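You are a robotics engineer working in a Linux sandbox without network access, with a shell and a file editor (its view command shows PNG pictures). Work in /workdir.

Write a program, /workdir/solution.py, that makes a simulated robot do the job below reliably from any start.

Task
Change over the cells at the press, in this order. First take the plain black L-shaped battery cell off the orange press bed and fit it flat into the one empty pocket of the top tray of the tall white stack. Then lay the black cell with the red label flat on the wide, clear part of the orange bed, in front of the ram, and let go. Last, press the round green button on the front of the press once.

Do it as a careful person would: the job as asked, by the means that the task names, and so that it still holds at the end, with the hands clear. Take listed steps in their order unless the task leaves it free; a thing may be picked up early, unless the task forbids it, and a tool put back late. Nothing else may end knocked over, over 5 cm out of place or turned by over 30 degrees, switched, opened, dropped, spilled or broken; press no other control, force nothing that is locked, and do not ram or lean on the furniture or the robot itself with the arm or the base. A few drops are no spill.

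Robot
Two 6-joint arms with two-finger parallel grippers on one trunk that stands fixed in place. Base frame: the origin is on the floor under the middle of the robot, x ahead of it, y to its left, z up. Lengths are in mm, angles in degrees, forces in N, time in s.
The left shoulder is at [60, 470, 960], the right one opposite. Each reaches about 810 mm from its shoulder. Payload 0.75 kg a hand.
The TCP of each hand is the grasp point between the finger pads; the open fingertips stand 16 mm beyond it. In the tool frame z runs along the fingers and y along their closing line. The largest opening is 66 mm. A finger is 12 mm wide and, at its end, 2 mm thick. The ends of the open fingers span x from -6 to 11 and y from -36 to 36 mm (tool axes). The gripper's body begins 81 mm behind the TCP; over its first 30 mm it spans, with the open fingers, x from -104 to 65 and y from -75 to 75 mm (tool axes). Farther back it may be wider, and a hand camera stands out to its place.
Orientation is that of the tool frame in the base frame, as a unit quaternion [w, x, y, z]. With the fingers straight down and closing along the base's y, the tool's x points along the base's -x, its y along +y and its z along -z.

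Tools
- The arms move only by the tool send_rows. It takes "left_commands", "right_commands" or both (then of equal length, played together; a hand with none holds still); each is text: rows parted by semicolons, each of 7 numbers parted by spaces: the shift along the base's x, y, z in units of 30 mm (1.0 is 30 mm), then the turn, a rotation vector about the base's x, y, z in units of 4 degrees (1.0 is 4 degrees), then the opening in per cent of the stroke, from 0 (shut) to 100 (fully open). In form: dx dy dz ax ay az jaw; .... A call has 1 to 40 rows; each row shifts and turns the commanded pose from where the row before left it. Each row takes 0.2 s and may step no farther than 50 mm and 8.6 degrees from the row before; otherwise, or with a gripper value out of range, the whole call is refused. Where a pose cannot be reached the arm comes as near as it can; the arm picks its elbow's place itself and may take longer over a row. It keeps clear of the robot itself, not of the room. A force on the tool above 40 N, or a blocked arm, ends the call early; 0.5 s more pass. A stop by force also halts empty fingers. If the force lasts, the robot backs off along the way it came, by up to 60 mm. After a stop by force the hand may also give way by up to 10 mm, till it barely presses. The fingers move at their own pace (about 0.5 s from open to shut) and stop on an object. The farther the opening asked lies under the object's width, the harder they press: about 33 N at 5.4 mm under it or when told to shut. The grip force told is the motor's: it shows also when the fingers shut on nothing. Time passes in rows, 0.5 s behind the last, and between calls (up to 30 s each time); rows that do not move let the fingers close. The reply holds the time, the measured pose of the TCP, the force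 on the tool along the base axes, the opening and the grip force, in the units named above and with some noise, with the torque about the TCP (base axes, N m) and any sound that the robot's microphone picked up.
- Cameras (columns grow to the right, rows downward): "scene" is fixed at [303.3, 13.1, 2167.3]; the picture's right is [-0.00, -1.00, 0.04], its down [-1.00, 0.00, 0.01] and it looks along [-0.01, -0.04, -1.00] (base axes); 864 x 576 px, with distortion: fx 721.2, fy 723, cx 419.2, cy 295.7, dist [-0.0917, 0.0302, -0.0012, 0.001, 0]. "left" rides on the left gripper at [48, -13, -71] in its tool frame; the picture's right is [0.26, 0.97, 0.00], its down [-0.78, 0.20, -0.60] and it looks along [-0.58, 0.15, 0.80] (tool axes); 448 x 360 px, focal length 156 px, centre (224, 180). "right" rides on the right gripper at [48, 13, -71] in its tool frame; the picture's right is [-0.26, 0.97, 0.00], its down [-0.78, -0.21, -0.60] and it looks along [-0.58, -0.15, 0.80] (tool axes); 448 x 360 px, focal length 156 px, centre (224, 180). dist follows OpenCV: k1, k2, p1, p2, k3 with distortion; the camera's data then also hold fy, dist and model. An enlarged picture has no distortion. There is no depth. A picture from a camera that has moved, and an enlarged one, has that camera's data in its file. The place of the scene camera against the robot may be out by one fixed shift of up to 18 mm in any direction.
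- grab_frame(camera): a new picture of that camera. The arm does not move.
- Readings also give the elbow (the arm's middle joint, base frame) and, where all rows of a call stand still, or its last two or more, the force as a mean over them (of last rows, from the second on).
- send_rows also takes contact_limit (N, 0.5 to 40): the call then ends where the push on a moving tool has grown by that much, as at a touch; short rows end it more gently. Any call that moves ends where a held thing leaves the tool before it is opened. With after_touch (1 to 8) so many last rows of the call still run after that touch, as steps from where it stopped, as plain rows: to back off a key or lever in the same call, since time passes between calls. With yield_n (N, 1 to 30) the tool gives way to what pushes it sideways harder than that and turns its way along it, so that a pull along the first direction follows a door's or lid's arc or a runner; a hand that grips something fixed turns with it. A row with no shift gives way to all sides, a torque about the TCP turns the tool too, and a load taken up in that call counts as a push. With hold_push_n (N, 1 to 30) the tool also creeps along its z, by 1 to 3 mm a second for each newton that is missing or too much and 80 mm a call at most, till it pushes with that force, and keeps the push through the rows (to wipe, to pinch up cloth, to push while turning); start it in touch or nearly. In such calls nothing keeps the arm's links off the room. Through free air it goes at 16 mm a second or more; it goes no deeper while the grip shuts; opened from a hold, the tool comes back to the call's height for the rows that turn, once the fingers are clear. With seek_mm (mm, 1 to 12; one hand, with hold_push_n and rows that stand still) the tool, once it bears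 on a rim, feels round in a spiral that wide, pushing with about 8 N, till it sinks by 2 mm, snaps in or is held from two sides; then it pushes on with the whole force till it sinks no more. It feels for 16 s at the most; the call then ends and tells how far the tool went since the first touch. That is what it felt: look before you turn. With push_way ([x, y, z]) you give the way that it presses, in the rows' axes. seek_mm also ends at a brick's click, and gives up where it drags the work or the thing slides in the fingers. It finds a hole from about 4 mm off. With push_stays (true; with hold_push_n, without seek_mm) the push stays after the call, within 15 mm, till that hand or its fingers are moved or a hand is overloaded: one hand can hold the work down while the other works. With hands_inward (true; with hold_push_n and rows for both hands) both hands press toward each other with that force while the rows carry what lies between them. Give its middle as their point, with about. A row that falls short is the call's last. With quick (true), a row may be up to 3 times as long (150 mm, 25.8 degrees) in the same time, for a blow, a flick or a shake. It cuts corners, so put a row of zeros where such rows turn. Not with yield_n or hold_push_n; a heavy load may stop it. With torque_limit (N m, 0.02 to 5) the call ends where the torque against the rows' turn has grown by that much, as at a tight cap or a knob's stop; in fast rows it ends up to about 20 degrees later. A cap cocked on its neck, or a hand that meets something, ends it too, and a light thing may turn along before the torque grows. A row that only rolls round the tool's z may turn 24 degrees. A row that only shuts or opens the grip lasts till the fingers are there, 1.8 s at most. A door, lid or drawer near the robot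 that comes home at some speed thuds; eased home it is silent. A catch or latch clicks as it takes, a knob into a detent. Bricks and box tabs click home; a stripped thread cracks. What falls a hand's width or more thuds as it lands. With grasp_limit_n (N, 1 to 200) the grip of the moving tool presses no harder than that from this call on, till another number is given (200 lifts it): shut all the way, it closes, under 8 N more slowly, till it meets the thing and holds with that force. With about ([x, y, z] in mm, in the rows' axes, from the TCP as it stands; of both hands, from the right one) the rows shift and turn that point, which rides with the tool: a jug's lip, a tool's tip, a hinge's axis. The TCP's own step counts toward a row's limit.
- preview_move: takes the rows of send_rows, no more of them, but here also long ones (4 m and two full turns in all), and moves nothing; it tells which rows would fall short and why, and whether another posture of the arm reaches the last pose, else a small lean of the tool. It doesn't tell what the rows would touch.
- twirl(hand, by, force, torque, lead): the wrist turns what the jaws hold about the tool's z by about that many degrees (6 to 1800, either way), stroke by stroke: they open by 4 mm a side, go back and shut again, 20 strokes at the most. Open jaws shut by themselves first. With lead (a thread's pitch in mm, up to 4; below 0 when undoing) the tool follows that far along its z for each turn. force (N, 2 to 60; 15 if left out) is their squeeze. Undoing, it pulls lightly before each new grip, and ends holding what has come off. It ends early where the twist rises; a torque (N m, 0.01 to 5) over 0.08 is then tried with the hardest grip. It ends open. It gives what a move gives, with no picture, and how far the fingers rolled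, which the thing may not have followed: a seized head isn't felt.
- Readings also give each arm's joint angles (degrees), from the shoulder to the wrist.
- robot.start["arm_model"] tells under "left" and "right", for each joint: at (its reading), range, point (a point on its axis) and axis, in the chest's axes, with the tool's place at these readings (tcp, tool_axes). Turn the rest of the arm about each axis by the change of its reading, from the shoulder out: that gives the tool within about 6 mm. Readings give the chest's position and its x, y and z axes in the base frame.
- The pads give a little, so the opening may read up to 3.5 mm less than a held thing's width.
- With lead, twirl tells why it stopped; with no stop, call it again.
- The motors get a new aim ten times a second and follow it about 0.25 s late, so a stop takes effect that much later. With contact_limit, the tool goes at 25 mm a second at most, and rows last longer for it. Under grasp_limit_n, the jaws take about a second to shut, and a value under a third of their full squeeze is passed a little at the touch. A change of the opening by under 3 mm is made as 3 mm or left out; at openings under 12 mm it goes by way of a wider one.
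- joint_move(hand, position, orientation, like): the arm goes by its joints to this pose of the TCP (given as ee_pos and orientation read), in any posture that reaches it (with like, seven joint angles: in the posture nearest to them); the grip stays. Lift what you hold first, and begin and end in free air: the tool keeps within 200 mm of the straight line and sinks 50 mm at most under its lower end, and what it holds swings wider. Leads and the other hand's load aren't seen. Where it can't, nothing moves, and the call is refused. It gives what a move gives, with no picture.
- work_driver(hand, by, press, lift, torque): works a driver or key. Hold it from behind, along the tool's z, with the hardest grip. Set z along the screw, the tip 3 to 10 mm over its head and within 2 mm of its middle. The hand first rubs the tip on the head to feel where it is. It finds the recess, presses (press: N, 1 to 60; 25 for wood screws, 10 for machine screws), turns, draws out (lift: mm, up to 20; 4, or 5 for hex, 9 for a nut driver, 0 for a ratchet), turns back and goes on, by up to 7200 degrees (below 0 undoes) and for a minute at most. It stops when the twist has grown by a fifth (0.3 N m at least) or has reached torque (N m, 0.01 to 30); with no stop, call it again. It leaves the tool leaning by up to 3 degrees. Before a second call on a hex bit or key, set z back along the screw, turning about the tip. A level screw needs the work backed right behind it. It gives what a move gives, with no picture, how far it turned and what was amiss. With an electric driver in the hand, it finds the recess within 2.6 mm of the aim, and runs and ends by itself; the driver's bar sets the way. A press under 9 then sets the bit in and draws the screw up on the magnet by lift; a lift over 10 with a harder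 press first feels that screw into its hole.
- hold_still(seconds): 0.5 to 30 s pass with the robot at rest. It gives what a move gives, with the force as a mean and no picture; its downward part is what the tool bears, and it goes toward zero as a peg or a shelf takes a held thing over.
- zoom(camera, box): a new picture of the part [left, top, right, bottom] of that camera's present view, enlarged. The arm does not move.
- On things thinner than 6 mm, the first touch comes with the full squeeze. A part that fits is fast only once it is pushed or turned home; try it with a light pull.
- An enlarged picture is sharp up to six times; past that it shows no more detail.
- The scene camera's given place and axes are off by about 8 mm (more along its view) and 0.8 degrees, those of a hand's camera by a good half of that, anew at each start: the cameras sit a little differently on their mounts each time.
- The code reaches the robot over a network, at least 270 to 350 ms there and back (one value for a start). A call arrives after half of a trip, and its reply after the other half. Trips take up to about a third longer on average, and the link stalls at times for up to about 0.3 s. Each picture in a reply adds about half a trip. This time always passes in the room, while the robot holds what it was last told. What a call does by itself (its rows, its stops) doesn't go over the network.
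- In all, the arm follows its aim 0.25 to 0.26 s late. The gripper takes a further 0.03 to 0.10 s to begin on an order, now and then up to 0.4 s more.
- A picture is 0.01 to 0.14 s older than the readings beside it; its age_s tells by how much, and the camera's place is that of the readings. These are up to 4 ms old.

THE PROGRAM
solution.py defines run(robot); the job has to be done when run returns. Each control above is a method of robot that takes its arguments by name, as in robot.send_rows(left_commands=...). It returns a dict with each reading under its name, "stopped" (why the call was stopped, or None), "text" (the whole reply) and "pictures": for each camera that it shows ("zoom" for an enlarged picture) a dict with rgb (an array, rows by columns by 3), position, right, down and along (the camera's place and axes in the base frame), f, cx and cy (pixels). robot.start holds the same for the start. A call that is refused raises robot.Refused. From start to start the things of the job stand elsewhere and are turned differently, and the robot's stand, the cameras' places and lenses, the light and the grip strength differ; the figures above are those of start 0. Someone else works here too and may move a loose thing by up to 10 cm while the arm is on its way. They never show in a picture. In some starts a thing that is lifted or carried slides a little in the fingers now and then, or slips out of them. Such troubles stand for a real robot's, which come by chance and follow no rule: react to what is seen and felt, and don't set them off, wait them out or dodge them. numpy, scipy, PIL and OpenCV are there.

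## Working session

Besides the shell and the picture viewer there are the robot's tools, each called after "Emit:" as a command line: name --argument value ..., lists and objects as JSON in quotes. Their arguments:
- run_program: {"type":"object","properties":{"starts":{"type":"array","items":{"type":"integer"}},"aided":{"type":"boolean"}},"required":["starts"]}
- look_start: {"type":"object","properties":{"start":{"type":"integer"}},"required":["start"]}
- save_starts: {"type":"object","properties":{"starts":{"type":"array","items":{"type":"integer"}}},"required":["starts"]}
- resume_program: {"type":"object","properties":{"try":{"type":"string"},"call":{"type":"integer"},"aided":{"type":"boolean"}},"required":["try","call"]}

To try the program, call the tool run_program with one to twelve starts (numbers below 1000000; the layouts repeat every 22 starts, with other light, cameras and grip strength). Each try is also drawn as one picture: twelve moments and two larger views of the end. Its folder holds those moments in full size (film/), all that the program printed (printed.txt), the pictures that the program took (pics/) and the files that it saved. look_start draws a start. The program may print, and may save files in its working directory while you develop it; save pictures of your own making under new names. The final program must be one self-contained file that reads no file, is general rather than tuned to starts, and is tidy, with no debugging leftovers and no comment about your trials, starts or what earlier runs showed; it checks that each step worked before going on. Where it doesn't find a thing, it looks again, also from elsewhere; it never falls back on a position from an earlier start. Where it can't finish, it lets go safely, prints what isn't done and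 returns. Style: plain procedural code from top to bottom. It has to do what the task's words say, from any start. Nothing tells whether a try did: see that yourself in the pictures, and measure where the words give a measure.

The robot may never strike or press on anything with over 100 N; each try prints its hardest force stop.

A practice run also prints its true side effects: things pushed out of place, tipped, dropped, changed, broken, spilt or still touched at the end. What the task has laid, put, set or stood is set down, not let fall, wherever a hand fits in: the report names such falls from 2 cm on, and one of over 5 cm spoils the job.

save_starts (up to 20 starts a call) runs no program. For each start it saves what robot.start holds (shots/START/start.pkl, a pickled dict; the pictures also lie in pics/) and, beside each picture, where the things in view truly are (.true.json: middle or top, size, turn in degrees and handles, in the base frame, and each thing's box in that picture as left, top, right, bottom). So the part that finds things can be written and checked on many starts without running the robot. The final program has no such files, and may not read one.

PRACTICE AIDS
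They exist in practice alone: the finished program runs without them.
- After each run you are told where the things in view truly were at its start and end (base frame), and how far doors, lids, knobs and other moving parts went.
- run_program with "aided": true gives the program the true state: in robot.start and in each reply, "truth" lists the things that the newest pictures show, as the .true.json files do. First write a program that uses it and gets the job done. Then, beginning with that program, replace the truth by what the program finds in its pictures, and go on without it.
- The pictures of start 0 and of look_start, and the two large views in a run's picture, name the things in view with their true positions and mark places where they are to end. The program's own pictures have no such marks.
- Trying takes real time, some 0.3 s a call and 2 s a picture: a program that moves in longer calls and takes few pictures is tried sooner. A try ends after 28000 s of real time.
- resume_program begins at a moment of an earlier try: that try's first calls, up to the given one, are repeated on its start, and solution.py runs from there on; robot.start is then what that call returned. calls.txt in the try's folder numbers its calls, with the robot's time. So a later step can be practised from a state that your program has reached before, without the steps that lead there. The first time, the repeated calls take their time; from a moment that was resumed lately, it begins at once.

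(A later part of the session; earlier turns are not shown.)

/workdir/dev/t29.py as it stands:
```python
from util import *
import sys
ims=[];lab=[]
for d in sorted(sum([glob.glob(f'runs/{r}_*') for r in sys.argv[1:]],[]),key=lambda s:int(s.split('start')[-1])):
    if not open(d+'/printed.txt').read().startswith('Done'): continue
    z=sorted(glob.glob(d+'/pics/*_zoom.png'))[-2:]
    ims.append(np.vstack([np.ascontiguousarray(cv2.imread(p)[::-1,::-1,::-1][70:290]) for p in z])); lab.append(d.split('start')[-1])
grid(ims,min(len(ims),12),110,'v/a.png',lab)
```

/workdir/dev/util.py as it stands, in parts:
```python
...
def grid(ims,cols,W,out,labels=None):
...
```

Emit:
run_program --starts '[120,121,122,123,124,125,126,127,128,129,130,131]'

```text
start 120: the program ran to its end; ended at 223 s after 93 calls; force stops 0; side effects: none; picture: runs/081_start120/film.png
truly, at the start (base frame, mm): battery cell middle [417.0, 66.0, 877.0], turned -16.0 degrees; top tray middle right pocket top [429.0, 251.0, 860.0], turned -89.0 degrees; red-flagged battery cell middle [390.0, -290.0, 762.0], turned -90.0 degrees; orange press bed top [425.0, 48.0, 875.0], turned -90.0 degrees; green press button middle [368.0, -60.0, 836.0], slid to -0.0 (shut 0.0, open 3.0); cell tabs middle [368.0, 219.0, 863.0], turned to 12.7 degrees (shut 0.0, open 20.0); battery cell middle [330.0, 249.0, 862.0], turned -89.0 degrees; cell tabs middle [457.0, 93.0, 878.0], turned to 18.0 degrees (shut 0.0, open 20.0); counter reset button middle [371.0, -8.0, 836.0], slid to -0.0 (shut 0.0, open 2.0); cell tabs middle [364.0, 343.0, 863.0], turned to 17.4 degrees (shut 0.0, open 20.0); cell tray middle [426.0, 313.0, 861.0], turned -89.0 degrees; press power switch middle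 [348.0, -70.0, 789.0], turned to 22.0 degrees (shut -22.0, open 22.0); cell tray middle [426.0, 313.0, 852.0], turned -89.0 degrees; press ram middle [529.0, 0.0, 931.0], slid to 0.0 (shut 0.0, open 10.0); cell tray middle [426.0, 313.0, 842.0], turned -89.0 degrees; battery cell middle [327.0, 372.0, 862.0], turned -89.0 degrees
truly, at the end (base frame, mm): battery cell middle [428.0, 250.0, 862.0], turned -89.0 degrees; top tray middle right pocket top [430.0, 251.0, 860.0], turned -89.0 degrees; red-flagged battery cell middle [427.0, 42.0, 877.0], turned -90.0 degrees; orange press bed top [425.0, 48.0, 875.0], turned -90.0 degrees; green press button middle [368.0, -60.0, 836.0], slid to -0.0 (shut 0.0, open 3.0); battery cell middle [328.0, 373.0, 862.0], turned -89.0 degrees; battery cell middle [426.0, 375.0, 862.0], turned -88.0 degrees; cell tabs middle [365.0, 343.0, 863.0], turned to 17.4 degrees (shut 0.0, open 20.0); cell tabs middle [464.0, 346.0, 863.0], turned to 17.4 degrees (shut 0.0, open 20.0); cell tray middle [427.0, 313.0, 861.0], turned -89.0 degrees; cell tray middle [427.0, 313.0, 852.0], turned -88.0 degrees; battery cell middle [524.0, 377.0, 862.0], turned -89.0 degrees; cell tray middle [426.0, 313.0, 842.0], turned -89.0 degrees; cell tray middle [426.0, 313.0, 833.0], turned -89.0 degrees; cell tray middle [426.0, 313.0, 823.0], turned -89.0 degrees; cell tray middle [426.0, 313.0, 814.0], turned -89.0 degrees
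truly, parts that move: green press button slides from 0 (shut) to 3 (open) mm: -0 at the start, -0 to -0 on the way, -0 at the end; cell tabs turns from 0 (shut) to 20 (open) degrees: 12.7 at the start, 12.7 to 12.7 on the way, 12.7 at the end; cell tabs turns from 0 (shut) to 20 (open) degrees: 18 at the start, 18 to 18 on the way, 18 at the end; counter reset button slides from 0 (shut) to 2 (open) mm: -0 at the start, -0 to -0 on the way, -0 at the end; cell tabs turns from 0 (shut) to 20 (open) degrees: 17.4 at the start, 17.4 to 17.4 on the way, 17.4 at the end; press power switch turns from -22 (shut) to 22 (open) degrees: 22 at the start, 22 to 22 on the way, 22 at the end; press ram slides from 0 (shut) to 10 (open) mm: 0 at the start, 0 to 0 on the way, 0 at the end; cell tabs turns from 0 (shut) to 20 (open) degrees: 17.4 at the start, 17.4 to 17.4 on the way, 17.4 at the end
Done.

start 121: the program ran to its end; ended at 187 s after 77 calls; force stops 0; side effects: none; picture: runs/081_start121/film.png
truly, at the start (base frame, mm): battery cell middle [415.0, 53.0, 877.0], turned -115.0 degrees; red-flagged battery cell middle [390.0, -290.0, 762.0], turned -90.0 degrees; orange press bed top [425.0, 48.0, 875.0], turned -90.0 degrees; green press button middle [368.0, -60.0, 836.0], slid to -0.0 (shut 0.0, open 3.0); cell tabs middle [368.0, 219.0, 863.0], turned to 12.7 degrees (shut 0.0, open 20.0); cell tabs middle [436.0, 9.0, 878.0], turned to 18.0 degrees (shut 0.0, open 20.0); battery cell middle [330.0, 249.0, 862.0], turned -89.0 degrees; press ram middle [529.0, 0.0, 931.0], slid to 0.0 (shut 0.0, open 10.0); press power switch middle [348.0, -70.0, 789.0], turned to 22.0 degrees (shut -22.0, open 22.0); cell tray middle [426.0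, 313.0, 861.0], turned -89.0 degrees; battery cell middle [528.0, 253.0, 862.0], turned -89.0 degrees; cell tabs middle [364.0, 343.0, 863.0], turned to 17.4 degrees (shut 0.0, open 20.0); cell tray middle [426.0, 313.0, 852.0], turned -89.0 degrees; cell tray middle [426.0, 313.0, 842.0], turned -89.0 degrees; cell tray middle [426.0, 313.0, 833.0], turned -89.0 degrees; battery cell middle [327.0, 372.0, 862.0], turned -89.0 degrees
truly, at the end (base frame, mm): battery cell middle [428.0, 250.0, 862.0], turned -89.0 degrees; top tray middle right pocket top [429.0, 251.0, 860.0], turned -89.0 degrees; red-flagged battery cell middle [425.0, 46.0, 877.0], turned -90.0 degrees; orange press bed top [425.0, 48.0, 875.0], turned -90.0 degrees; green press button middle [368.0, -60.0, 836.0], slid to -0.0 (shut 0.0, open 3.0); battery cell middle [327.0, 373.0, 862.0], turned -89.0 degrees; battery cell middle [426.0, 375.0, 862.0], turned -89.0 degrees; cell tabs middle [365.0, 343.0, 863.0], turned to 17.4 degrees (shut 0.0, open 20.0); cell tabs middle [464.0, 345.0, 863.0], turned to 17.4 degrees (shut 0.0, open 20.0); battery cell middle [525.0, 376.0, 862.0], turned -89.0 degrees; cell tray middle [427.0, 313.0, 861.0], turned -89.0 degrees; cell tray middle [427.0, 312.0, 852.0], turned -88.0 degrees; cell tray middle [426.0, 313.0, 842.0], turned -89.0 degrees; cell tray middle [426.0, 313.0, 833.0], turned -89.0 degrees; cell tray middle [426.0, 313.0, 823.0], turned -89.0 degrees; digital caliper middle [393.0, -390.0, 763.0], turned -167.0 degrees
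truly, parts that move: green press button slides from 0 (shut) to 3 (open) mm: -0 at the start, -0 to -0 on the way, -0 at the end; cell tabs turns from 0 (shut) to 20 (open) degrees: 12.7 at the start, 12.7 to 12.7 on the way, 12.7 at the end; cell tabs turns from 0 (shut) to 20 (open) degrees: 18 at the start, 18 to 18 on the way, 18 at the end; press ram slides from 0 (shut) to 10 (open) mm: 0 at the start, 0 to 0 on the way, 0 at the end; press power switch turns from -22 (shut) to 22 (open) degrees: 22 at the start, 22 to 22 on the way, 22 at the end; cell tabs turns from 0 (shut) to 20 (open) degrees: 17.4 at the start, 17.4 to 17.4 on the way, 17.4 at the end; cell tabs turns from 0 (shut) to 20 (open) degrees: -0 at the start, -0 to -0 on the way, -0 at the end; cell tabs turns from 0 (shut) to 20 (open) degrees: 17.4 at the start, 17.4 to 17.4 on the way, 17.4 at the end
Done.

start 122: the program ran to its end; ended at 208 s after 84 calls; force stops 0; side effects: none; picture: runs/081_start122/film.png
truly, at the start (base frame, mm): battery cell middle [424.0, 54.0, 877.0], turned 12.0 degrees; top tray middle right pocket top [429.0, 251.0, 860.0], turned -89.0 degrees; red-flagged battery cell middle [390.0, -290.0, 762.0], turned -90.0 degrees; orange press bed top [425.0, 48.0, 875.0], turned -90.0 degrees; green press button middle [368.0, -60.0, 836.0], slid to -0.0 (shut 0.0, open 3.0); cell tabs middle [447.0, 96.0, 878.0], turned to 18.0 degrees (shut 0.0, open 20.0); cell tabs middle [368.0, 219.0, 863.0], turned to 12.7 degrees (shut 0.0, open 20.0); battery cell middle [330.0, 249.0, 862.0], turned -89.0 degrees; press ram middle [529.0, 0.0, 931.0], slid to 0.0 (shut 0.0, open 10.0); press power switch middle [348.0, -70.0, 789.0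], turned to 22.0 degrees (shut -22.0, open 22.0); cell tray middle [426.0, 313.0, 861.0], turned -89.0 degrees; cell tabs middle [364.0, 343.0, 863.0], turned to 17.4 degrees (shut 0.0, open 20.0); cell tray middle [426.0, 313.0, 852.0], turned -89.0 degrees; battery cell middle [527.0, 253.0, 862.0], turned -89.0 degrees; cell tray middle [426.0, 313.0, 842.0], turned -89.0 degrees; cell tray middle [426.0, 313.0, 833.0], turned -89.0 degrees
truly, at the end (base frame, mm): battery cell middle [429.0, 251.0, 862.0], turned -89.0 degrees; top tray middle right pocket top [430.0, 250.0, 860.0], turned -89.0 degrees; red-flagged battery cell middle [427.0, 48.0, 877.0], turned -90.0 degrees; orange press bed top [425.0, 48.0, 875.0], turned -90.0 degrees; green press button middle [368.0, -60.0, 836.0], slid to -0.0 (shut 0.0, open 3.0); battery cell middle [327.0, 372.0, 862.0], turned -88.0 degrees; battery cell middle [426.0, 375.0, 862.0], turned -88.0 degrees; cell tabs middle [365.0, 342.0, 863.0], turned to 17.4 degrees (shut 0.0, open 20.0); cell tabs middle [464.0, 345.0, 863.0], turned to 17.4 degrees (shut 0.0, open 20.0); cell tray middle [427.0, 312.0, 861.0], turned -89.0 degrees; battery cell middle [525.0, 377.0, 862.0], turned -89.0 degrees; cell tray middle [426.0, 313.0, 852.0], turned -89.0 degrees; digital caliper middle [393.0, -389.0, 763.0], turned -167.0 degrees; cell tray middle [426.0, 313.0, 842.0], turned -89.0 degrees; cell tray middle [426.0, 313.0, 833.0], turned -89.0 degrees; caliper thumb wheel middle [439.0, -384.0, 766.0], turned to 38.2 degrees (shut 0.0, open 360.0)
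truly, parts that move: green press button slides from 0 (shut) to 3 (open) mm: -0 at the start, -0 to -0 on the way, -0 at the end; cell tabs turns from 0 (shut) to 20 (open) degrees: 18 at the start, 18 to 18 on the way, 18 at the end; cell tabs turns from 0 (shut) to 20 (open) degrees: 12.7 at the start, 12.7 to 12.7 on the way, 12.7 at the end; press ram slides from 0 (shut) to 10 (open) mm: 0 at the start, 0 to 0 on the way, 0 at the end; press power switch turns from -22 (shut) to 22 (open) degrees: 22 at the start, 22 to 22 on the way, 22 at the end; cell tabs turns from 0 (shut) to 20 (open) degrees: 17.4 at the start, 17.4 to 17.4 on the way, 17.4 at the end; cell tabs turns from 0 (shut) to 20 (open) degrees: 17.4 at the start, 17.4 to 17.4 on the way, 17.4 at the end; cell tabs turns from 0 (shut) to 20 (open) degrees: 16.5 at the start, 16.5 to 16.5 on the way, 16.5 at the end
Done.

start 123: the program ran to its end; ended at 206 s after 82 calls; force stops 0; side effects: none; picture: runs/081_start123/film.png
truly, at the start (base frame, mm): battery cell middle [405.0, 38.0, 877.0], turned 24.0 degrees; red-flagged battery cell middle [390.0, -290.0, 762.0], turned -90.0 degrees; orange press bed top [425.0, 48.0, 875.0], turned -90.0 degrees; green press button middle [368.0, -60.0, 836.0], slid to -0.0 (shut 0.0, open 3.0); cell tabs middle [418.0, 84.0, 878.0], turned to 18.0 degrees (shut 0.0, open 20.0); press power switch middle [348.0, -70.0, 789.0], turned to 22.0 degrees (shut -22.0, open 22.0); cell tabs middle [368.0, 219.0, 863.0], turned to 12.7 degrees (shut 0.0, open 20.0); press ram middle [529.0, 0.0, 931.0], slid to 0.0 (shut 0.0, open 10.0); battery cell middle [330.0, 249.0, 862.0], turned -89.0 degrees; cell tabs middle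 [364.0, 343.0, 863.0], turned to 17.4 degrees (shut 0.0, open 20.0); cell tabs middle [427.0, -321.0, 762.0], turned to -0.0 degrees (shut 0.0, open 20.0); cell tray middle [426.0, 313.0, 861.0], turned -89.0 degrees; cell tray middle [426.0, 313.0, 852.0], turned -89.0 degrees; battery cell middle [327.0, 372.0, 862.0], turned -89.0 degrees; battery cell middle [528.0, 253.0, 862.0], turned -89.0 degrees; cell tray middle [426.0, 313.0, 842.0], turned -89.0 degrees
truly, at the end (base frame, mm): battery cell middle [427.0, 252.0, 862.0], turned -89.0 degrees; top tray middle right pocket top [429.0, 251.0, 860.0], turned -89.0 degrees; red-flagged battery cell middle [424.0, 46.0, 877.0], turned -90.0 degrees; orange press bed top [425.0, 48.0, 875.0], turned -90.0 degrees; green press button middle [368.0, -60.0, 836.0], slid to -0.0 (shut 0.0, open 3.0); battery cell middle [326.0, 373.0, 862.0], turned -89.0 degrees; battery cell middle [425.0, 375.0, 862.0], turned -88.0 degrees; cell tabs middle [364.0, 344.0, 863.0], turned to 17.4 degrees (shut 0.0, open 20.0); cell tabs middle [463.0, 346.0, 863.0], turned to 17.4 degrees (shut 0.0, open 20.0); cell tray middle [426.0, 313.0, 861.0], turned -89.0 degrees; cell tray middle [427.0, 313.0, 852.0], turned -88.0 degrees; battery cell middle [524.0, 377.0, 862.0], turned -89.0 degrees; cell tray middle [426.0, 313.0, 842.0], turned -89.0 degrees; digital caliper middle [393.0, -390.0, 763.0], turned -167.0 degrees; cell tray middle [426.0, 313.0, 833.0], turned -89.0 degrees; cell tray middle [426.0, 313.0, 823.0], turned -89.0 degrees
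truly, parts that move: green press button slides from 0 (shut) to 3 (open) mm: -0 at the start, -0 to -0 on the way, -0 at the end; cell tabs turns from 0 (shut) to 20 (open) degrees: 18 at the start, 18 to 18 on the way, 18 at the end; press power switch turns from -22 (shut) to 22 (open) degrees: 22 at the start, 22 to 22 on the way, 22 at the end; cell tabs turns from 0 (shut) to 20 (open) degrees: 12.7 at the start, 12.7 to 12.7 on the way, 12.7 at the end; press ram slides from 0 (shut) to 10 (open) mm: 0 at the start, 0 to 0 on the way, 0 at the end; cell tabs turns from 0 (shut) to 20 (open) degrees: 17.4 at the start, 17.4 to 17.4 on the way, 17.4 at the end; cell tabs turns from 0 (shut) to 20 (open) degrees: -0 at the start, -0 to -0 on the way, -0 at the end; cell tabs turns from 0 (shut) to 20 (open) degrees: 17.4 at the start, 17.4 to 17.4 on the way, 17.4 at the end
Done.

start 124: the program ran to its end; ended at 271 s after 114 calls; force stops 0; side effects: none; picture: runs/081_start124/film.png
truly, at the start (base frame, mm): battery cell middle [432.0, 38.0, 877.0], turned -110.0 degrees; top tray middle right pocket top [429.0, 251.0, 860.0], turned -89.0 degrees; red-flagged battery cell middle [390.0, -290.0, 762.0], turned -90.0 degrees; orange press bed top [425.0, 48.0, 875.0], turned -90.0 degrees; green press button middle [368.0, -60.0, 836.0], slid to -0.0 (shut 0.0, open 3.0); cell tabs middle [368.0, 219.0, 863.0], turned to 12.7 degrees (shut 0.0, open 20.0); battery cell middle [330.0, 249.0, 862.0], turned -89.0 degrees; cell tabs middle [456.0, -4.0, 878.0], turned to 18.0 degrees (shut 0.0, open 20.0); press ram middle [529.0, 0.0, 931.0], slid to 0.0 (shut 0.0, open 10.0); press power switch middle [348.0, -70.0,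 789.0], turned to 22.0 degrees (shut -22.0, open 22.0); cell tray middle [426.0, 313.0, 861.0], turned -89.0 degrees; battery cell middle [528.0, 253.0, 862.0], turned -89.0 degrees; cell tabs middle [364.0, 343.0, 863.0], turned to 17.4 degrees (shut 0.0, open 20.0); cell tray middle [426.0, 313.0, 852.0], turned -89.0 degrees; cell tray middle [426.0, 313.0, 842.0], turned -89.0 degrees; cell tray middle [426.0, 313.0, 833.0], turned -89.0 degrees
truly, at the end (base frame, mm): battery cell middle [428.0, 252.0, 862.0], turned -89.0 degrees; top tray middle right pocket top [430.0, 251.0, 860.0], turned -89.0 degrees; red-flagged battery cell middle [427.0, 48.0, 877.0], turned -90.0 degrees; orange press bed top [425.0, 48.0, 875.0], turned -90.0 degrees; green press button middle [368.0, -60.0, 836.0], slid to -0.0 (shut 0.0, open 3.0); battery cell middle [327.0, 373.0, 862.0], turned -89.0 degrees; battery cell middle [426.0, 375.0, 862.0], turned -89.0 degrees; cell tabs middle [365.0, 343.0, 863.0], turned to 17.4 degrees (shut 0.0, open 20.0); cell tabs middle [464.0, 345.0, 863.0], turned to 17.4 degrees (shut 0.0, open 20.0); cell tray middle [427.0, 313.0, 861.0], turned -89.0 degrees; cell tray middle [427.0, 313.0, 852.0], turned -88.0 degrees; battery cell middle [525.0, 377.0, 862.0], turned -89.0 degrees; cell tray middle [426.0, 313.0, 842.0], turned -89.0 degrees; cell tray middle [426.0, 313.0, 833.0], turned -89.0 degrees; cell tray middle [426.0, 313.0, 823.0], turned -89.0 degrees; digital caliper middle [393.0, -390.0, 763.0], turned -167.0 degrees
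truly, parts that move: green press button slides from 0 (shut) to 3 (open) mm: -0 at the start, -0 to -0 on the way, -0 at the end; cell tabs turns from 0 (shut) to 20 (open) degrees: 12.7 at the start, 12.7 to 12.7 on the way, 12.7 at the end; cell tabs turns from 0 (shut) to 20 (open) degrees: 18 at the start, 18 to 18 on the way, 18 at the end; press ram slides from 0 (shut) to 10 (open) mm: 0 at the start, 0 to 0 on the way, 0 at the end; press power switch turns from -22 (shut) to 22 (open) degrees: 22 at the start, 22 to 22 on the way, 22 at the end; cell tabs turns from 0 (shut) to 20 (open) degrees: 17.4 at the start, 17.4 to 17.4 on the way, 17.4 at the end; cell tabs turns from 0 (shut) to 20 (open) degrees: 17.4 at the start, 17.4 to 17.4 on the way, 17.4 at the end; cell tabs turns from 0 (shut) to 20 (open) degrees: 16.5 at the start, 16.5 to 16.5 on the way, 16.5 at the end
Done.

start 125: the program ran to its end; ended at 201 s after 83 calls; force stops 0; side effects: none; picture: runs/081_start125/film.png
truly, at the start (base frame, mm): battery cell middle [427.0, 64.0, 877.0], turned -113.0 degrees; top tray middle right pocket top [429.0, 251.0, 860.0], turned -89.0 degrees; red-flagged battery cell middle [390.0, -290.0, 762.0], turned -90.0 degrees; orange press bed top [425.0, 48.0, 875.0], turned -90.0 degrees; green press button middle [368.0, -60.0, 836.0], slid to -0.0 (shut 0.0, open 3.0); cell tabs middle [449.0, 21.0, 878.0], turned to 18.0 degrees (shut 0.0, open 20.0); press power switch middle [348.0, -70.0, 789.0], turned to 22.0 degrees (shut -22.0, open 22.0); press ram middle [529.0, 0.0, 931.0], slid to 0.0 (shut 0.0, open 10.0); battery cell middle [330.0, 249.0, 862.0], turned -89.0 degrees; cell tabs middle [368.0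, 219.0, 863.0], turned to 12.7 degrees (shut 0.0, open 20.0); cell tabs middle [427.0, -321.0, 762.0], turned to -0.0 degrees (shut 0.0, open 20.0); cell tabs middle [364.0, 343.0, 863.0], turned to 17.4 degrees (shut 0.0, open 20.0); battery cell middle [327.0, 372.0, 862.0], turned -89.0 degrees; cell tray middle [426.0, 313.0, 861.0], turned -89.0 degrees; cell tray middle [426.0, 313.0, 852.0], turned -89.0 degrees; cell tray middle [426.0, 313.0, 842.0], turned -89.0 degrees
truly, at the end (base frame, mm): battery cell middle [428.0, 253.0, 862.0], turned -89.0 degrees; top tray middle right pocket top [429.0, 251.0, 860.0], turned -89.0 degrees; red-flagged battery cell middle [424.0, 45.0, 877.0], turned -90.0 degrees; orange press bed top [425.0, 48.0, 875.0], turned -90.0 degrees; battery cell middle [326.0, 373.0, 862.0], turned -89.0 degrees; battery cell middle [425.0, 375.0, 862.0], turned -89.0 degrees; cell tabs middle [364.0, 343.0, 863.0], turned to 17.4 degrees (shut 0.0, open 20.0); cell tabs middle [463.0, 346.0, 863.0], turned to 17.4 degrees (shut 0.0, open 20.0); cell tray middle [426.0, 313.0, 861.0], turned -89.0 degrees; cell tray middle [428.0, 312.0, 852.0], turned -88.0 degrees; battery cell middle [524.0, 378.0, 862.0], turned -89.0 degrees; cell tray middle [426.0, 313.0, 842.0], turned -89.0 degrees; cell tray middle [426.0, 313.0, 833.0], turned -89.0 degrees; cell tray middle [426.0, 313.0, 823.0], turned -89.0 degrees; cell tray middle [426.0, 313.0, 814.0], turned -89.0 degrees; battery cell middle [329.0, 249.0, 862.0], turned -89.0 degrees
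truly, parts that move: green press button slides from 0 (shut) to 3 (open) mm: -0 at the start, -0 to -0 on the way, -0 at the end; cell tabs turns from 0 (shut) to 20 (open) degrees: 18 at the start, 18 to 18 on the way, 18 at the end; press power switch turns from -22 (shut) to 22 (open) degrees: 22 at the start, 22 to 22 on the way, 22 at the end; press ram slides from 0 (shut) to 10 (open) mm: 0 at the start, 0 to 0 on the way, 0 at the end; cell tabs turns from 0 (shut) to 20 (open) degrees: 12.7 at the start, 12.7 to 12.7 on the way, 12.7 at the end; cell tabs turns from 0 (shut) to 20 (open) degrees: -0 at the start, -0 to -0 on the way, -0 at the end; cell tabs turns from 0 (shut) to 20 (open) degrees: 17.4 at the start, 17.4 to 17.4 on the way, 17.4 at the end; cell tabs turns from 0 (shut) to 20 (open) degrees: 17.4 at the start, 17.4 to 17.4 on the way, 17.4 at the end
Done.

start 126: the program ran to its end; ended at 210 s after 85 calls; force stops 0; side effects: none; picture: runs/081_start126/film.png
truly, at the start (base frame, mm): battery cell middle [421.0, 62.0, 877.0], turned -7.0 degrees; top tray middle right pocket top [429.0, 251.0, 860.0], turned -89.0 degrees; red-flagged battery cell middle [390.0, -290.0, 762.0], turned -90.0 degrees; orange press bed top [425.0, 48.0, 875.0], turned -90.0 degrees; green press button middle [368.0, -60.0, 836.0], slid to -0.0 (shut 0.0, open 3.0); cell tabs middle [368.0, 219.0, 863.0], turned to 12.7 degrees (shut 0.0, open 20.0); cell tabs middle [456.0, 95.0, 878.0], turned to 18.0 degrees (shut 0.0, open 20.0); battery cell middle [330.0, 249.0, 862.0], turned -89.0 degrees; press ram middle [529.0, 0.0, 931.0], slid to 0.0 (shut 0.0, open 10.0); press power switch middle [348.0, -70.0, 789.0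], turned to 22.0 degrees (shut -22.0, open 22.0); cell tray middle [426.0, 313.0, 861.0], turned -89.0 degrees; cell tabs middle [364.0, 343.0, 863.0], turned to 17.4 degrees (shut 0.0, open 20.0); cell tray middle [426.0, 313.0, 852.0], turned -89.0 degrees; battery cell middle [528.0, 253.0, 862.0], turned -89.0 degrees; cell tray middle [426.0, 313.0, 842.0], turned -89.0 degrees; battery cell middle [327.0, 372.0, 862.0], turned -89.0 degrees
truly, at the end (base frame, mm): battery cell middle [430.0, 250.0, 862.0], turned -88.0 degrees; top tray middle right pocket top [430.0, 250.0, 860.0], turned -88.0 degrees; red-flagged battery cell middle [425.0, 47.0, 877.0], turned -90.0 degrees; orange press bed top [425.0, 48.0, 875.0], turned -90.0 degrees; green press button middle [368.0, -60.0, 836.0], slid to -0.0 (shut 0.0, open 3.0); battery cell middle [327.0, 372.0, 862.0], turned -88.0 degrees; battery cell middle [426.0, 374.0, 862.0], turned -88.0 degrees; cell tabs middle [365.0, 342.0, 863.0], turned to 17.3 degrees (shut 0.0, open 20.0); cell tabs middle [464.0, 345.0, 863.0], turned to 17.3 degrees (shut 0.0, open 20.0); cell tray middle [427.0, 312.0, 861.0], turned -88.0 degrees; cell tray middle [427.0, 312.0, 852.0], turned -89.0 degrees; battery cell middle [525.0, 377.0, 862.0], turned -89.0 degrees; cell tray middle [426.0, 313.0, 842.0], turned -89.0 degrees; cell tray middle [426.0, 312.0, 833.0], turned -89.0 degrees; cell tray middle [426.0, 313.0, 823.0], turned -89.0 degrees; cell tray middle [426.0, 313.0, 814.0], turned -88.0 degrees
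truly, parts that move: green press button slides from 0 (shut) to 3 (open) mm: -0 at the start, -0 to -0 on the way, -0 at the end; cell tabs turns from 0 (shut) to 20 (open) degrees: 12.7 at the start, 12.7 to 12.7 on the way, 12.7 at the end; cell tabs turns from 0 (shut) to 20 (open) degrees: 18 at the start, 18 to 18 on the way, 18 at the end; press ram slides from 0 (shut) to 10 (open) mm: 0 at the start, 0 to 0 on the way, 0 at the end; press power switch turns from -22 (shut) to 22 (open) degrees: 22 at the start, 22 to 22 on the way, 22 at the end; cell tabs turns from 0 (shut) to 20 (open) degrees: 17.4 at the start, 17.4 to 17.4 on the way, 17.4 at the end; cell tabs turns from 0 (shut) to 20 (open) degrees: 17.4 at the start, 17.3 to 17.4 on the way, 17.3 at the end; cell tabs turns from 0 (shut) to 20 (open) degrees: 17.4 at the start, 17.4 to 17.4 on the way, 17.4 at the end
Done.

start 127: the program ran to its end; ended at 198 s after 83 calls; force stops 0; side effects: none; picture: runs/081_start127/film.png
truly, at the start (base frame, mm): battery cell middle [440.0, 56.0, 877.0], turned -153.0 degrees; top tray middle right pocket top [429.0, 251.0, 860.0], turned -89.0 degrees; red-flagged battery cell middle [390.0, -290.0, 762.0], turned -90.0 degrees; orange press bed top [425.0, 48.0, 875.0], turned -90.0 degrees; green press button middle [368.0, -60.0, 836.0], slid to -0.0 (shut 0.0, open 3.0); cell tabs middle [429.0, 9.0, 878.0], turned to 18.0 degrees (shut 0.0, open 20.0); press power switch middle [348.0, -70.0, 789.0], turned to 22.0 degrees (shut -22.0, open 22.0); press ram middle [529.0, 0.0, 931.0], slid to 0.0 (shut 0.0, open 10.0); battery cell middle [330.0, 249.0, 862.0], turned -89.0 degrees; cell tabs middle [368.0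, 219.0, 863.0], turned to 12.7 degrees (shut 0.0, open 20.0); cell tabs middle [364.0, 343.0, 863.0], turned to 17.4 degrees (shut 0.0, open 20.0); battery cell middle [327.0, 372.0, 862.0], turned -89.0 degrees; cell tray middle [426.0, 313.0, 861.0], turned -89.0 degrees; cell tray middle [426.0, 313.0, 852.0], turned -89.0 degrees; cell tabs middle [427.0, -321.0, 762.0], turned to -0.0 degrees (shut 0.0, open 20.0); cell tray middle [426.0, 313.0, 842.0], turned -89.0 degrees
truly, at the end (base frame, mm): battery cell middle [429.0, 250.0, 862.0], turned -89.0 degrees; top tray middle right pocket top [429.0, 251.0, 860.0], turned -89.0 degrees; red-flagged battery cell middle [425.0, 44.0, 877.0], turned -90.0 degrees; orange press bed top [425.0, 48.0, 875.0], turned -90.0 degrees; green press button middle [368.0, -60.0, 836.0], slid to -0.0 (shut 0.0, open 3.0); battery cell middle [327.0, 372.0, 862.0], turned -89.0 degrees; battery cell middle [426.0, 375.0, 862.0], turned -89.0 degrees; cell tabs middle [365.0, 343.0, 863.0], turned to 17.4 degrees (shut 0.0, open 20.0); cell tabs middle [464.0, 345.0, 863.0], turned to 17.4 degrees (shut 0.0, open 20.0); cell tray middle [427.0, 313.0, 861.0], turned -89.0 degrees; battery cell middle [525.0, 377.0, 862.0], turned -89.0 degrees; cell tray middle [426.0, 313.0, 852.0], turned -89.0 degrees; cell tray middle [426.0, 313.0, 842.0], turned -89.0 degrees; cell tray middle [426.0, 313.0, 833.0], turned -89.0 degrees; digital caliper middle [393.0, -390.0, 763.0], turned -167.0 degrees; cell tray middle [426.0, 313.0, 823.0], turned -89.0 degrees
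truly, parts that move: green press button slides from 0 (shut) to 3 (open) mm: -0 at the start, -0 to -0 on the way, -0 at the end; cell tabs turns from 0 (shut) to 20 (open) degrees: 18 at the start, 18 to 18 on the way, 18 at the end; press power switch turns from -22 (shut) to 22 (open) degrees: 22 at the start, 22 to 22 on the way, 22 at the end; press ram slides from 0 (shut) to 10 (open) mm: 0 at the start, 0 to 0 on the way, 0 at the end; cell tabs turns from 0 (shut) to 20 (open) degrees: 12.7 at the start, 12.7 to 12.7 on the way, 12.7 at the end; cell tabs turns from 0 (shut) to 20 (open) degrees: 17.4 at the start, 17.4 to 17.4 on the way, 17.4 at the end; cell tabs turns from 0 (shut) to 20 (open) degrees: -0 at the start, -0 to -0 on the way, -0 at the end; cell tabs turns from 0 (shut) to 20 (open) degrees: 17.4 at the start, 17.4 to 17.4 on the way, 17.4 at the end
Done.

start 128: the program ran to its end; ended at 224 s after 95 calls; force stops 0; side effects: none; picture: runs/081_start128/film.png
truly, at the start (base frame, mm): battery cell middle [410.0, 39.0, 877.0], turned -115.0 degrees; top tray middle right pocket top [429.0, 251.0, 860.0], turned -89.0 degrees; red-flagged battery cell middle [390.0, -290.0, 762.0], turned -90.0 degrees; orange press bed top [425.0, 48.0, 875.0], turned -90.0 degrees; green press button middle [368.0, -60.0, 836.0], slid to -0.0 (shut 0.0, open 3.0); cell tabs middle [368.0, 219.0, 863.0], turned to 12.7 degrees (shut 0.0, open 20.0); battery cell middle [330.0, 249.0, 862.0], turned -89.0 degrees; cell tabs middle [431.0, -5.0, 878.0], turned to 18.0 degrees (shut 0.0, open 20.0); counter reset button middle [371.0, -8.0, 836.0], slid to -0.0 (shut 0.0, open 2.0); press ram middle [529.0, 0.0,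 931.0], slid to 0.0 (shut 0.0, open 10.0); press power switch middle [348.0, -70.0, 789.0], turned to 22.0 degrees (shut -22.0, open 22.0); cell tray middle [426.0, 313.0, 861.0], turned -89.0 degrees; cell tabs middle [364.0, 343.0, 863.0], turned to 17.4 degrees (shut 0.0, open 20.0); cell tray middle [426.0, 313.0, 852.0], turned -89.0 degrees; battery cell middle [528.0, 253.0, 862.0], turned -89.0 degrees; cell tray middle [426.0, 313.0, 842.0], turned -89.0 degrees
truly, at the end (base frame, mm): battery cell middle [430.0, 250.0, 862.0], turned -89.0 degrees; top tray middle right pocket top [431.0, 251.0, 860.0], turned -88.0 degrees; red-flagged battery cell middle [426.0, 48.0, 877.0], turned -90.0 degrees; orange press bed top [425.0, 48.0, 875.0], turned -90.0 degrees; green press button middle [368.0, -60.0, 836.0], slid to -0.0 (shut 0.0, open 3.0); battery cell middle [328.0, 372.0, 862.0], turned -89.0 degrees; battery cell middle [427.0, 375.0, 862.0], turned -88.0 degrees; cell tabs middle [366.0, 342.0, 863.0], turned to 17.4 degrees (shut 0.0, open 20.0); cell tabs middle [465.0, 345.0, 863.0], turned to 17.4 degrees (shut 0.0, open 20.0); battery cell middle [526.0, 377.0, 862.0], turned -88.0 degrees; cell tray middle [428.0, 313.0, 861.0], turned -88.0 degrees; cell tray middle [428.0, 313.0, 852.0], turned -88.0 degrees; cell tray middle [426.0, 313.0, 842.0], turned -89.0 degrees; cell tray middle [426.0, 313.0, 833.0], turned -89.0 degrees; cell tray middle [426.0, 313.0, 823.0], turned -89.0 degrees; cell tabs middle [564.0, 348.0, 863.0], turned to 17.4 degrees (shut 0.0, open 20.0)
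truly, parts that move: green press button slides from 0 (shut) to 3 (open) mm: -0 at the start, -0 to -0 on the way, -0 at the end; cell tabs turns from 0 (shut) to 20 (open) degrees: 12.7 at the start, 12.7 to 12.7 on the way, 12.7 at the end; cell tabs turns from 0 (shut) to 20 (open) degrees: 18 at the start, 18 to 18 on the way, 18 at the end; counter reset button slides from 0 (shut) to 2 (open) mm: -0 at the start, -0 to -0 on the way, -0 at the end; press ram slides from 0 (shut) to 10 (open) mm: 0 at the start, 0 to 0 on the way, 0 at the end; press power switch turns from -22 (shut) to 22 (open) degrees: 22 at the start, 22 to 22 on the way, 22 at the end; cell tabs turns from 0 (shut) to 20 (open) degrees: 17.4 at the start, 17.4 to 17.4 on the way, 17.4 at the end; cell tabs turns from 0 (shut) to 20 (open) degrees: -0 at the start, -0 to -0 on the way, -0 at the end
Done.

start 129: the program ran to its end; ended at 250 s after 117 calls; force stops 0; side effects: none; picture: runs/081_start129/film.png
truly, at the start (base frame, mm): battery cell middle [425.0, 41.0, 877.0], turned -146.0 degrees; top tray middle right pocket top [429.0, 251.0, 860.0], turned -89.0 degrees; red-flagged battery cell middle [390.0, -290.0, 762.0], turned -90.0 degrees; orange press bed top [425.0, 48.0, 875.0], turned -90.0 degrees; green press button middle [368.0, -60.0, 836.0], slid to -0.0 (shut 0.0, open 3.0); cell tabs middle [420.0, -7.0, 878.0], turned to 18.0 degrees (shut 0.0, open 20.0); cell tabs middle [368.0, 219.0, 863.0], turned to 12.7 degrees (shut 0.0, open 20.0); battery cell middle [330.0, 249.0, 862.0], turned -89.0 degrees; press ram middle [529.0, 0.0, 931.0], slid to 0.0 (shut 0.0, open 10.0); press power switch middle [348.0, -70.0, 789.0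], turned to 22.0 degrees (shut -22.0, open 22.0); battery cell middle [528.0, 253.0, 862.0], turned -89.0 degrees; cell tray middle [426.0, 313.0, 861.0], turned -89.0 degrees; cell tray middle [426.0, 313.0, 852.0], turned -89.0 degrees; cell tabs middle [364.0, 343.0, 863.0], turned to 17.4 degrees (shut 0.0, open 20.0); cell tray middle [426.0, 313.0, 842.0], turned -89.0 degrees; cell tray middle [426.0, 313.0, 833.0], turned -89.0 degrees
truly, at the end (base frame, mm): battery cell middle [428.0, 252.0, 862.0], turned -89.0 degrees; top tray middle right pocket top [430.0, 251.0, 860.0], turned -89.0 degrees; red-flagged battery cell middle [427.0, 46.0, 877.0], turned -90.0 degrees; orange press bed top [425.0, 48.0, 875.0], turned -90.0 degrees; green press button middle [368.0, -60.0, 836.0], slid to -0.0 (shut 0.0, open 3.0); battery cell middle [327.0, 373.0, 862.0], turned -89.0 degrees; battery cell middle [426.0, 375.0, 862.0], turned -89.0 degrees; cell tabs middle [365.0, 343.0, 863.0], turned to 17.4 degrees (shut 0.0, open 20.0); cell tabs middle [464.0, 345.0, 863.0], turned to 17.3 degrees (shut 0.0, open 20.0); battery cell middle [525.0, 377.0, 862.0], turned -88.0 degrees; cell tray middle [428.0, 313.0, 861.0], turned -89.0 degrees; cell tray middle [428.0, 312.0, 852.0], turned -88.0 degrees; cell tray middle [427.0, 313.0, 842.0], turned -89.0 degrees; cell tray middle [426.0, 313.0, 833.0], turned -89.0 degrees; digital caliper middle [393.0, -390.0, 763.0], turned -167.0 degrees; cell tray middle [426.0, 313.0, 823.0], turned -89.0 degrees
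truly, parts that move: green press button slides from 0 (shut) to 3 (open) mm: -0 at the start, -0 to -0 on the way, -0 at the end; cell tabs turns from 0 (shut) to 20 (open) degrees: 18 at the start, 18 to 18 on the way, 18 at the end; cell tabs turns from 0 (shut) to 20 (open) degrees: 12.7 at the start, 12.7 to 12.7 on the way, 12.7 at the end; press ram slides from 0 (shut) to 10 (open) mm: 0 at the start, 0 to 0 on the way, 0 at the end; press power switch turns from -22 (shut) to 22 (open) degrees: 22 at the start, 22 to 22 on the way, 22 at the end; cell tabs turns from 0 (shut) to 20 (open) degrees: 17.4 at the start, 17.4 to 17.4 on the way, 17.4 at the end; cell tabs turns from 0 (shut) to 20 (open) degrees: 17.4 at the start, 17.4 to 17.4 on the way, 17.4 at the end; cell tabs turns from 0 (shut) to 20 (open) degrees: 17.4 at the start, 17.4 to 17.4 on the way, 17.4 at the end
Done.

start 130: the program ran to its end; ended at 207 s after 80 calls; force stops 0; side effects: none; picture: runs/081_start130/film.png
truly, at the start (base frame, mm): battery cell middle [417.0, 61.0, 877.0], turned 35.0 degrees; top tray middle right pocket top [429.0, 251.0, 860.0], turned -89.0 degrees; red-flagged battery cell middle [390.0, -290.0, 762.0], turned -90.0 degrees; orange press bed top [425.0, 48.0, 875.0], turned -90.0 degrees; green press button middle [368.0, -60.0, 836.0], slid to -0.0 (shut 0.0, open 3.0); cell tabs middle [421.0, 109.0, 878.0], turned to 18.0 degrees (shut 0.0, open 20.0); cell tabs middle [368.0, 219.0, 863.0], turned to 12.7 degrees (shut 0.0, open 20.0); battery cell middle [330.0, 249.0, 862.0], turned -89.0 degrees; press ram middle [529.0, 0.0, 931.0], slid to 0.0 (shut 0.0, open 10.0); press power switch middle [348.0, -70.0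, 789.0], turned to 22.0 degrees (shut -22.0, open 22.0); cell tray middle [426.0, 313.0, 861.0], turned -89.0 degrees; battery cell middle [528.0, 253.0, 862.0], turned -89.0 degrees; cell tabs middle [364.0, 343.0, 863.0], turned to 17.4 degrees (shut 0.0, open 20.0); cell tray middle [426.0, 313.0, 852.0], turned -89.0 degrees; cell tray middle [426.0, 313.0, 842.0], turned -89.0 degrees; cell tray middle [426.0, 313.0, 833.0], turned -89.0 degrees
truly, at the end (base frame, mm): battery cell middle [429.0, 251.0, 862.0], turned -89.0 degrees; top tray middle right pocket top [431.0, 250.0, 860.0], turned -89.0 degrees; red-flagged battery cell middle [426.0, 47.0, 877.0], turned -90.0 degrees; orange press bed top [425.0, 48.0, 875.0], turned -90.0 degrees; green press button middle [368.0, -60.0, 836.0], slid to -0.0 (shut 0.0, open 3.0); battery cell middle [328.0, 372.0, 862.0], turned -88.0 degrees; battery cell middle [427.0, 375.0, 862.0], turned -88.0 degrees; cell tabs middle [366.0, 342.0, 863.0], turned to 17.4 degrees (shut 0.0, open 20.0); cell tabs middle [465.0, 345.0, 863.0], turned to 17.4 degrees (shut 0.0, open 20.0); cell tray middle [429.0, 312.0, 861.0], turned -89.0 degrees; battery cell middle [526.0, 377.0, 862.0], turned -88.0 degrees; cell tray middle [429.0, 313.0, 852.0], turned -88.0 degrees; cell tray middle [427.0, 313.0, 842.0], turned -88.0 degrees; cell tray middle [427.0, 313.0, 833.0], turned -89.0 degrees; cell tray middle [426.0, 313.0, 823.0], turned -89.0 degrees; digital caliper middle [393.0, -390.0, 763.0], turned -167.0 degrees
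truly, parts that move: green press button slides from 0 (shut) to 3 (open) mm: -0 at the start, -0 to -0 on the way, -0 at the end; cell tabs turns from 0 (shut) to 20 (open) degrees: 18 at the start, 18 to 18 on the way, 18 at the end; cell tabs turns from 0 (shut) to 20 (open) degrees: 12.7 at the start, 12.7 to 12.7 on the way, 12.7 at the end; press ram slides from 0 (shut) to 10 (open) mm: 0 at the start, 0 to 0 on the way, 0 at the end; press power switch turns from -22 (shut) to 22 (open) degrees: 22 at the start, 22 to 22 on the way, 22 at the end; cell tabs turns from 0 (shut) to 20 (open) degrees: 17.4 at the start, 17.4 to 17.4 on the way, 17.4 at the end; cell tabs turns from 0 (shut) to 20 (open) degrees: 17.4 at the start, 17.4 to 17.4 on the way, 17.4 at the end; cell tabs turns from 0 (shut) to 20 (open) degrees: 16.5 at the start, 16.5 to 16.5 on the way, 16.5 at the end
Done.

start 131: the program ran to its end; ended at 203 s after 83 calls; force stops 0; side effects: none; picture: runs/081_start131/film.png
truly, at the start (base frame, mm): battery cell middle [431.0, 41.0, 877.0], turned -159.0 degrees; top tray middle right pocket top [429.0, 251.0, 860.0], turned -89.0 degrees; red-flagged battery cell middle [390.0, -290.0, 762.0], turned -90.0 degrees; orange press bed top [425.0, 48.0, 875.0], turned -90.0 degrees; green press button middle [368.0, -60.0, 836.0], slid to -0.0 (shut 0.0, open 3.0); cell tabs middle [416.0, -5.0, 878.0], turned to 18.0 degrees (shut 0.0, open 20.0); battery cell middle [330.0, 249.0, 862.0], turned -89.0 degrees; cell tabs middle [368.0, 219.0, 863.0], turned to 12.7 degrees (shut 0.0, open 20.0); press power switch middle [348.0, -70.0, 789.0], turned to 22.0 degrees (shut -22.0, open 22.0); press ram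 middle [529.0, 0.0, 931.0], slid to 0.0 (shut 0.0, open 10.0); cell tabs middle [364.0, 343.0, 863.0], turned to 17.4 degrees (shut 0.0, open 20.0); battery cell middle [327.0, 373.0, 862.0], turned -88.0 degrees; cell tray middle [426.0, 313.0, 861.0], turned -89.0 degrees; cell tray middle [426.0, 313.0, 852.0], turned -89.0 degrees; cell tray middle [426.0, 313.0, 842.0], turned -89.0 degrees; cell tray middle [426.0, 313.0, 833.0], turned -89.0 degrees
truly, at the end (base frame, mm): battery cell middle [428.0, 251.0, 862.0], turned -89.0 degrees; top tray middle right pocket top [430.0, 251.0, 860.0], turned -89.0 degrees; red-flagged battery cell middle [426.0, 49.0, 877.0], turned -90.0 degrees; orange press bed top [425.0, 48.0, 875.0], turned -90.0 degrees; green press button middle [368.0, -60.0, 836.0], slid to -0.0 (shut 0.0, open 3.0); battery cell middle [328.0, 372.0, 862.0], turned -89.0 degrees; battery cell middle [426.0, 375.0, 862.0], turned -88.0 degrees; cell tabs middle [366.0, 343.0, 863.0], turned to 17.4 degrees (shut 0.0, open 20.0); cell tabs middle [464.0, 345.0, 863.0], turned to 17.4 degrees (shut 0.0, open 20.0); cell tray middle [427.0, 313.0, 861.0], turned -89.0 degrees; cell tray middle [428.0, 313.0, 852.0], turned -88.0 degrees; battery cell middle [525.0, 377.0, 862.0], turned -89.0 degrees; cell tray middle [427.0, 313.0, 842.0], turned -88.0 degrees; cell tray middle [426.0, 313.0, 833.0], turned -89.0 degrees; cell tray middle [426.0, 313.0, 823.0], turned -89.0 degrees; digital caliper middle [393.0, -389.0, 763.0], turned -167.0 degrees
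truly, parts that move: green press button slides from 0 (shut) to 3 (open) mm: -0 at the start, -0 to -0 on the way, -0 at the end; cell tabs turns from 0 (shut) to 20 (open) degrees: 18 at the start, 18 to 18 on the way, 18 at the end; cell tabs turns from 0 (shut) to 20 (open) degrees: 12.7 at the start, 12.7 to 12.7 on the way, 12.7 at the end; press power switch turns from -22 (shut) to 22 (open) degrees: 22 at the start, 22 to 22 on the way, 22 at the end; press ram slides from 0 (shut) to 10 (open) mm: 0 at the start, 0 to 0 on the way, 0 at the end; cell tabs turns from 0 (shut) to 20 (open) degrees: 17.4 at the start, 17.4 to 17.4 on the way, 17.4 at the end; cell tabs turns from 0 (shut) to 20 (open) degrees: 17.4 at the start, 17.4 to 17.4 on the way, 17.4 at the end; cell tabs turns from 0 (shut) to 20 (open) degrees: 16.5 at the start, 16.5 to 16.5 on the way, 16.5 at the end
Done.
```

```bash
cd /workdir; PYTHONPATH=$PYTHONPATH:dev python3 dev/t29.py 081; for s in 120 124 128 129; do echo -n "$s: "; ls runs/081_start$s/pics/*_zoom.png | wc -l; done; cat dev/t31.py
```

```text
120: 37
124: 44
128: 36
129: 45
from util import *
import sys, json
d=sys.argv[1]; ns=[int(x) for x in sys.argv[3:]]
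ims=[];lab=[]
for n in ns:
    p=d+'/pics/%03d_zoom.png'%n
    ims.append(cv2.imread(p)[...,::-1].copy()); lab.append(str(n))
grid(ims,4,400,sys.argv[2],lab)
```

View /workdir/v/a.png

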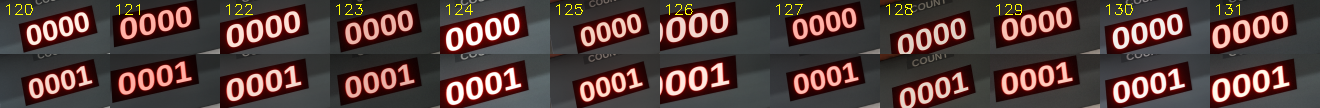

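```bash
cd /workdir; cat > dev/t61.py <<'E'
from util import *
import sys
d=sys.argv[1]
fs=sorted(glob.glob(d+'/pics/*_zoom.png'))
a,b=int(sys.argv[3]),int(sys.argv[4])
fs=fs[a:b]
grid([cv2.resize(cv2.imread(p)[...,::-1].copy(),(448,360)) for p in fs],8,190,sys.argv[2],[p.split('/')[-1][:3] for p in fs])
E
python3 dev/t61.py runs/081_start124 v/a.png 0 40; python3 dev/t61.py runs/081_start129 v/b.png 0 40
```

```text
(no output)
```

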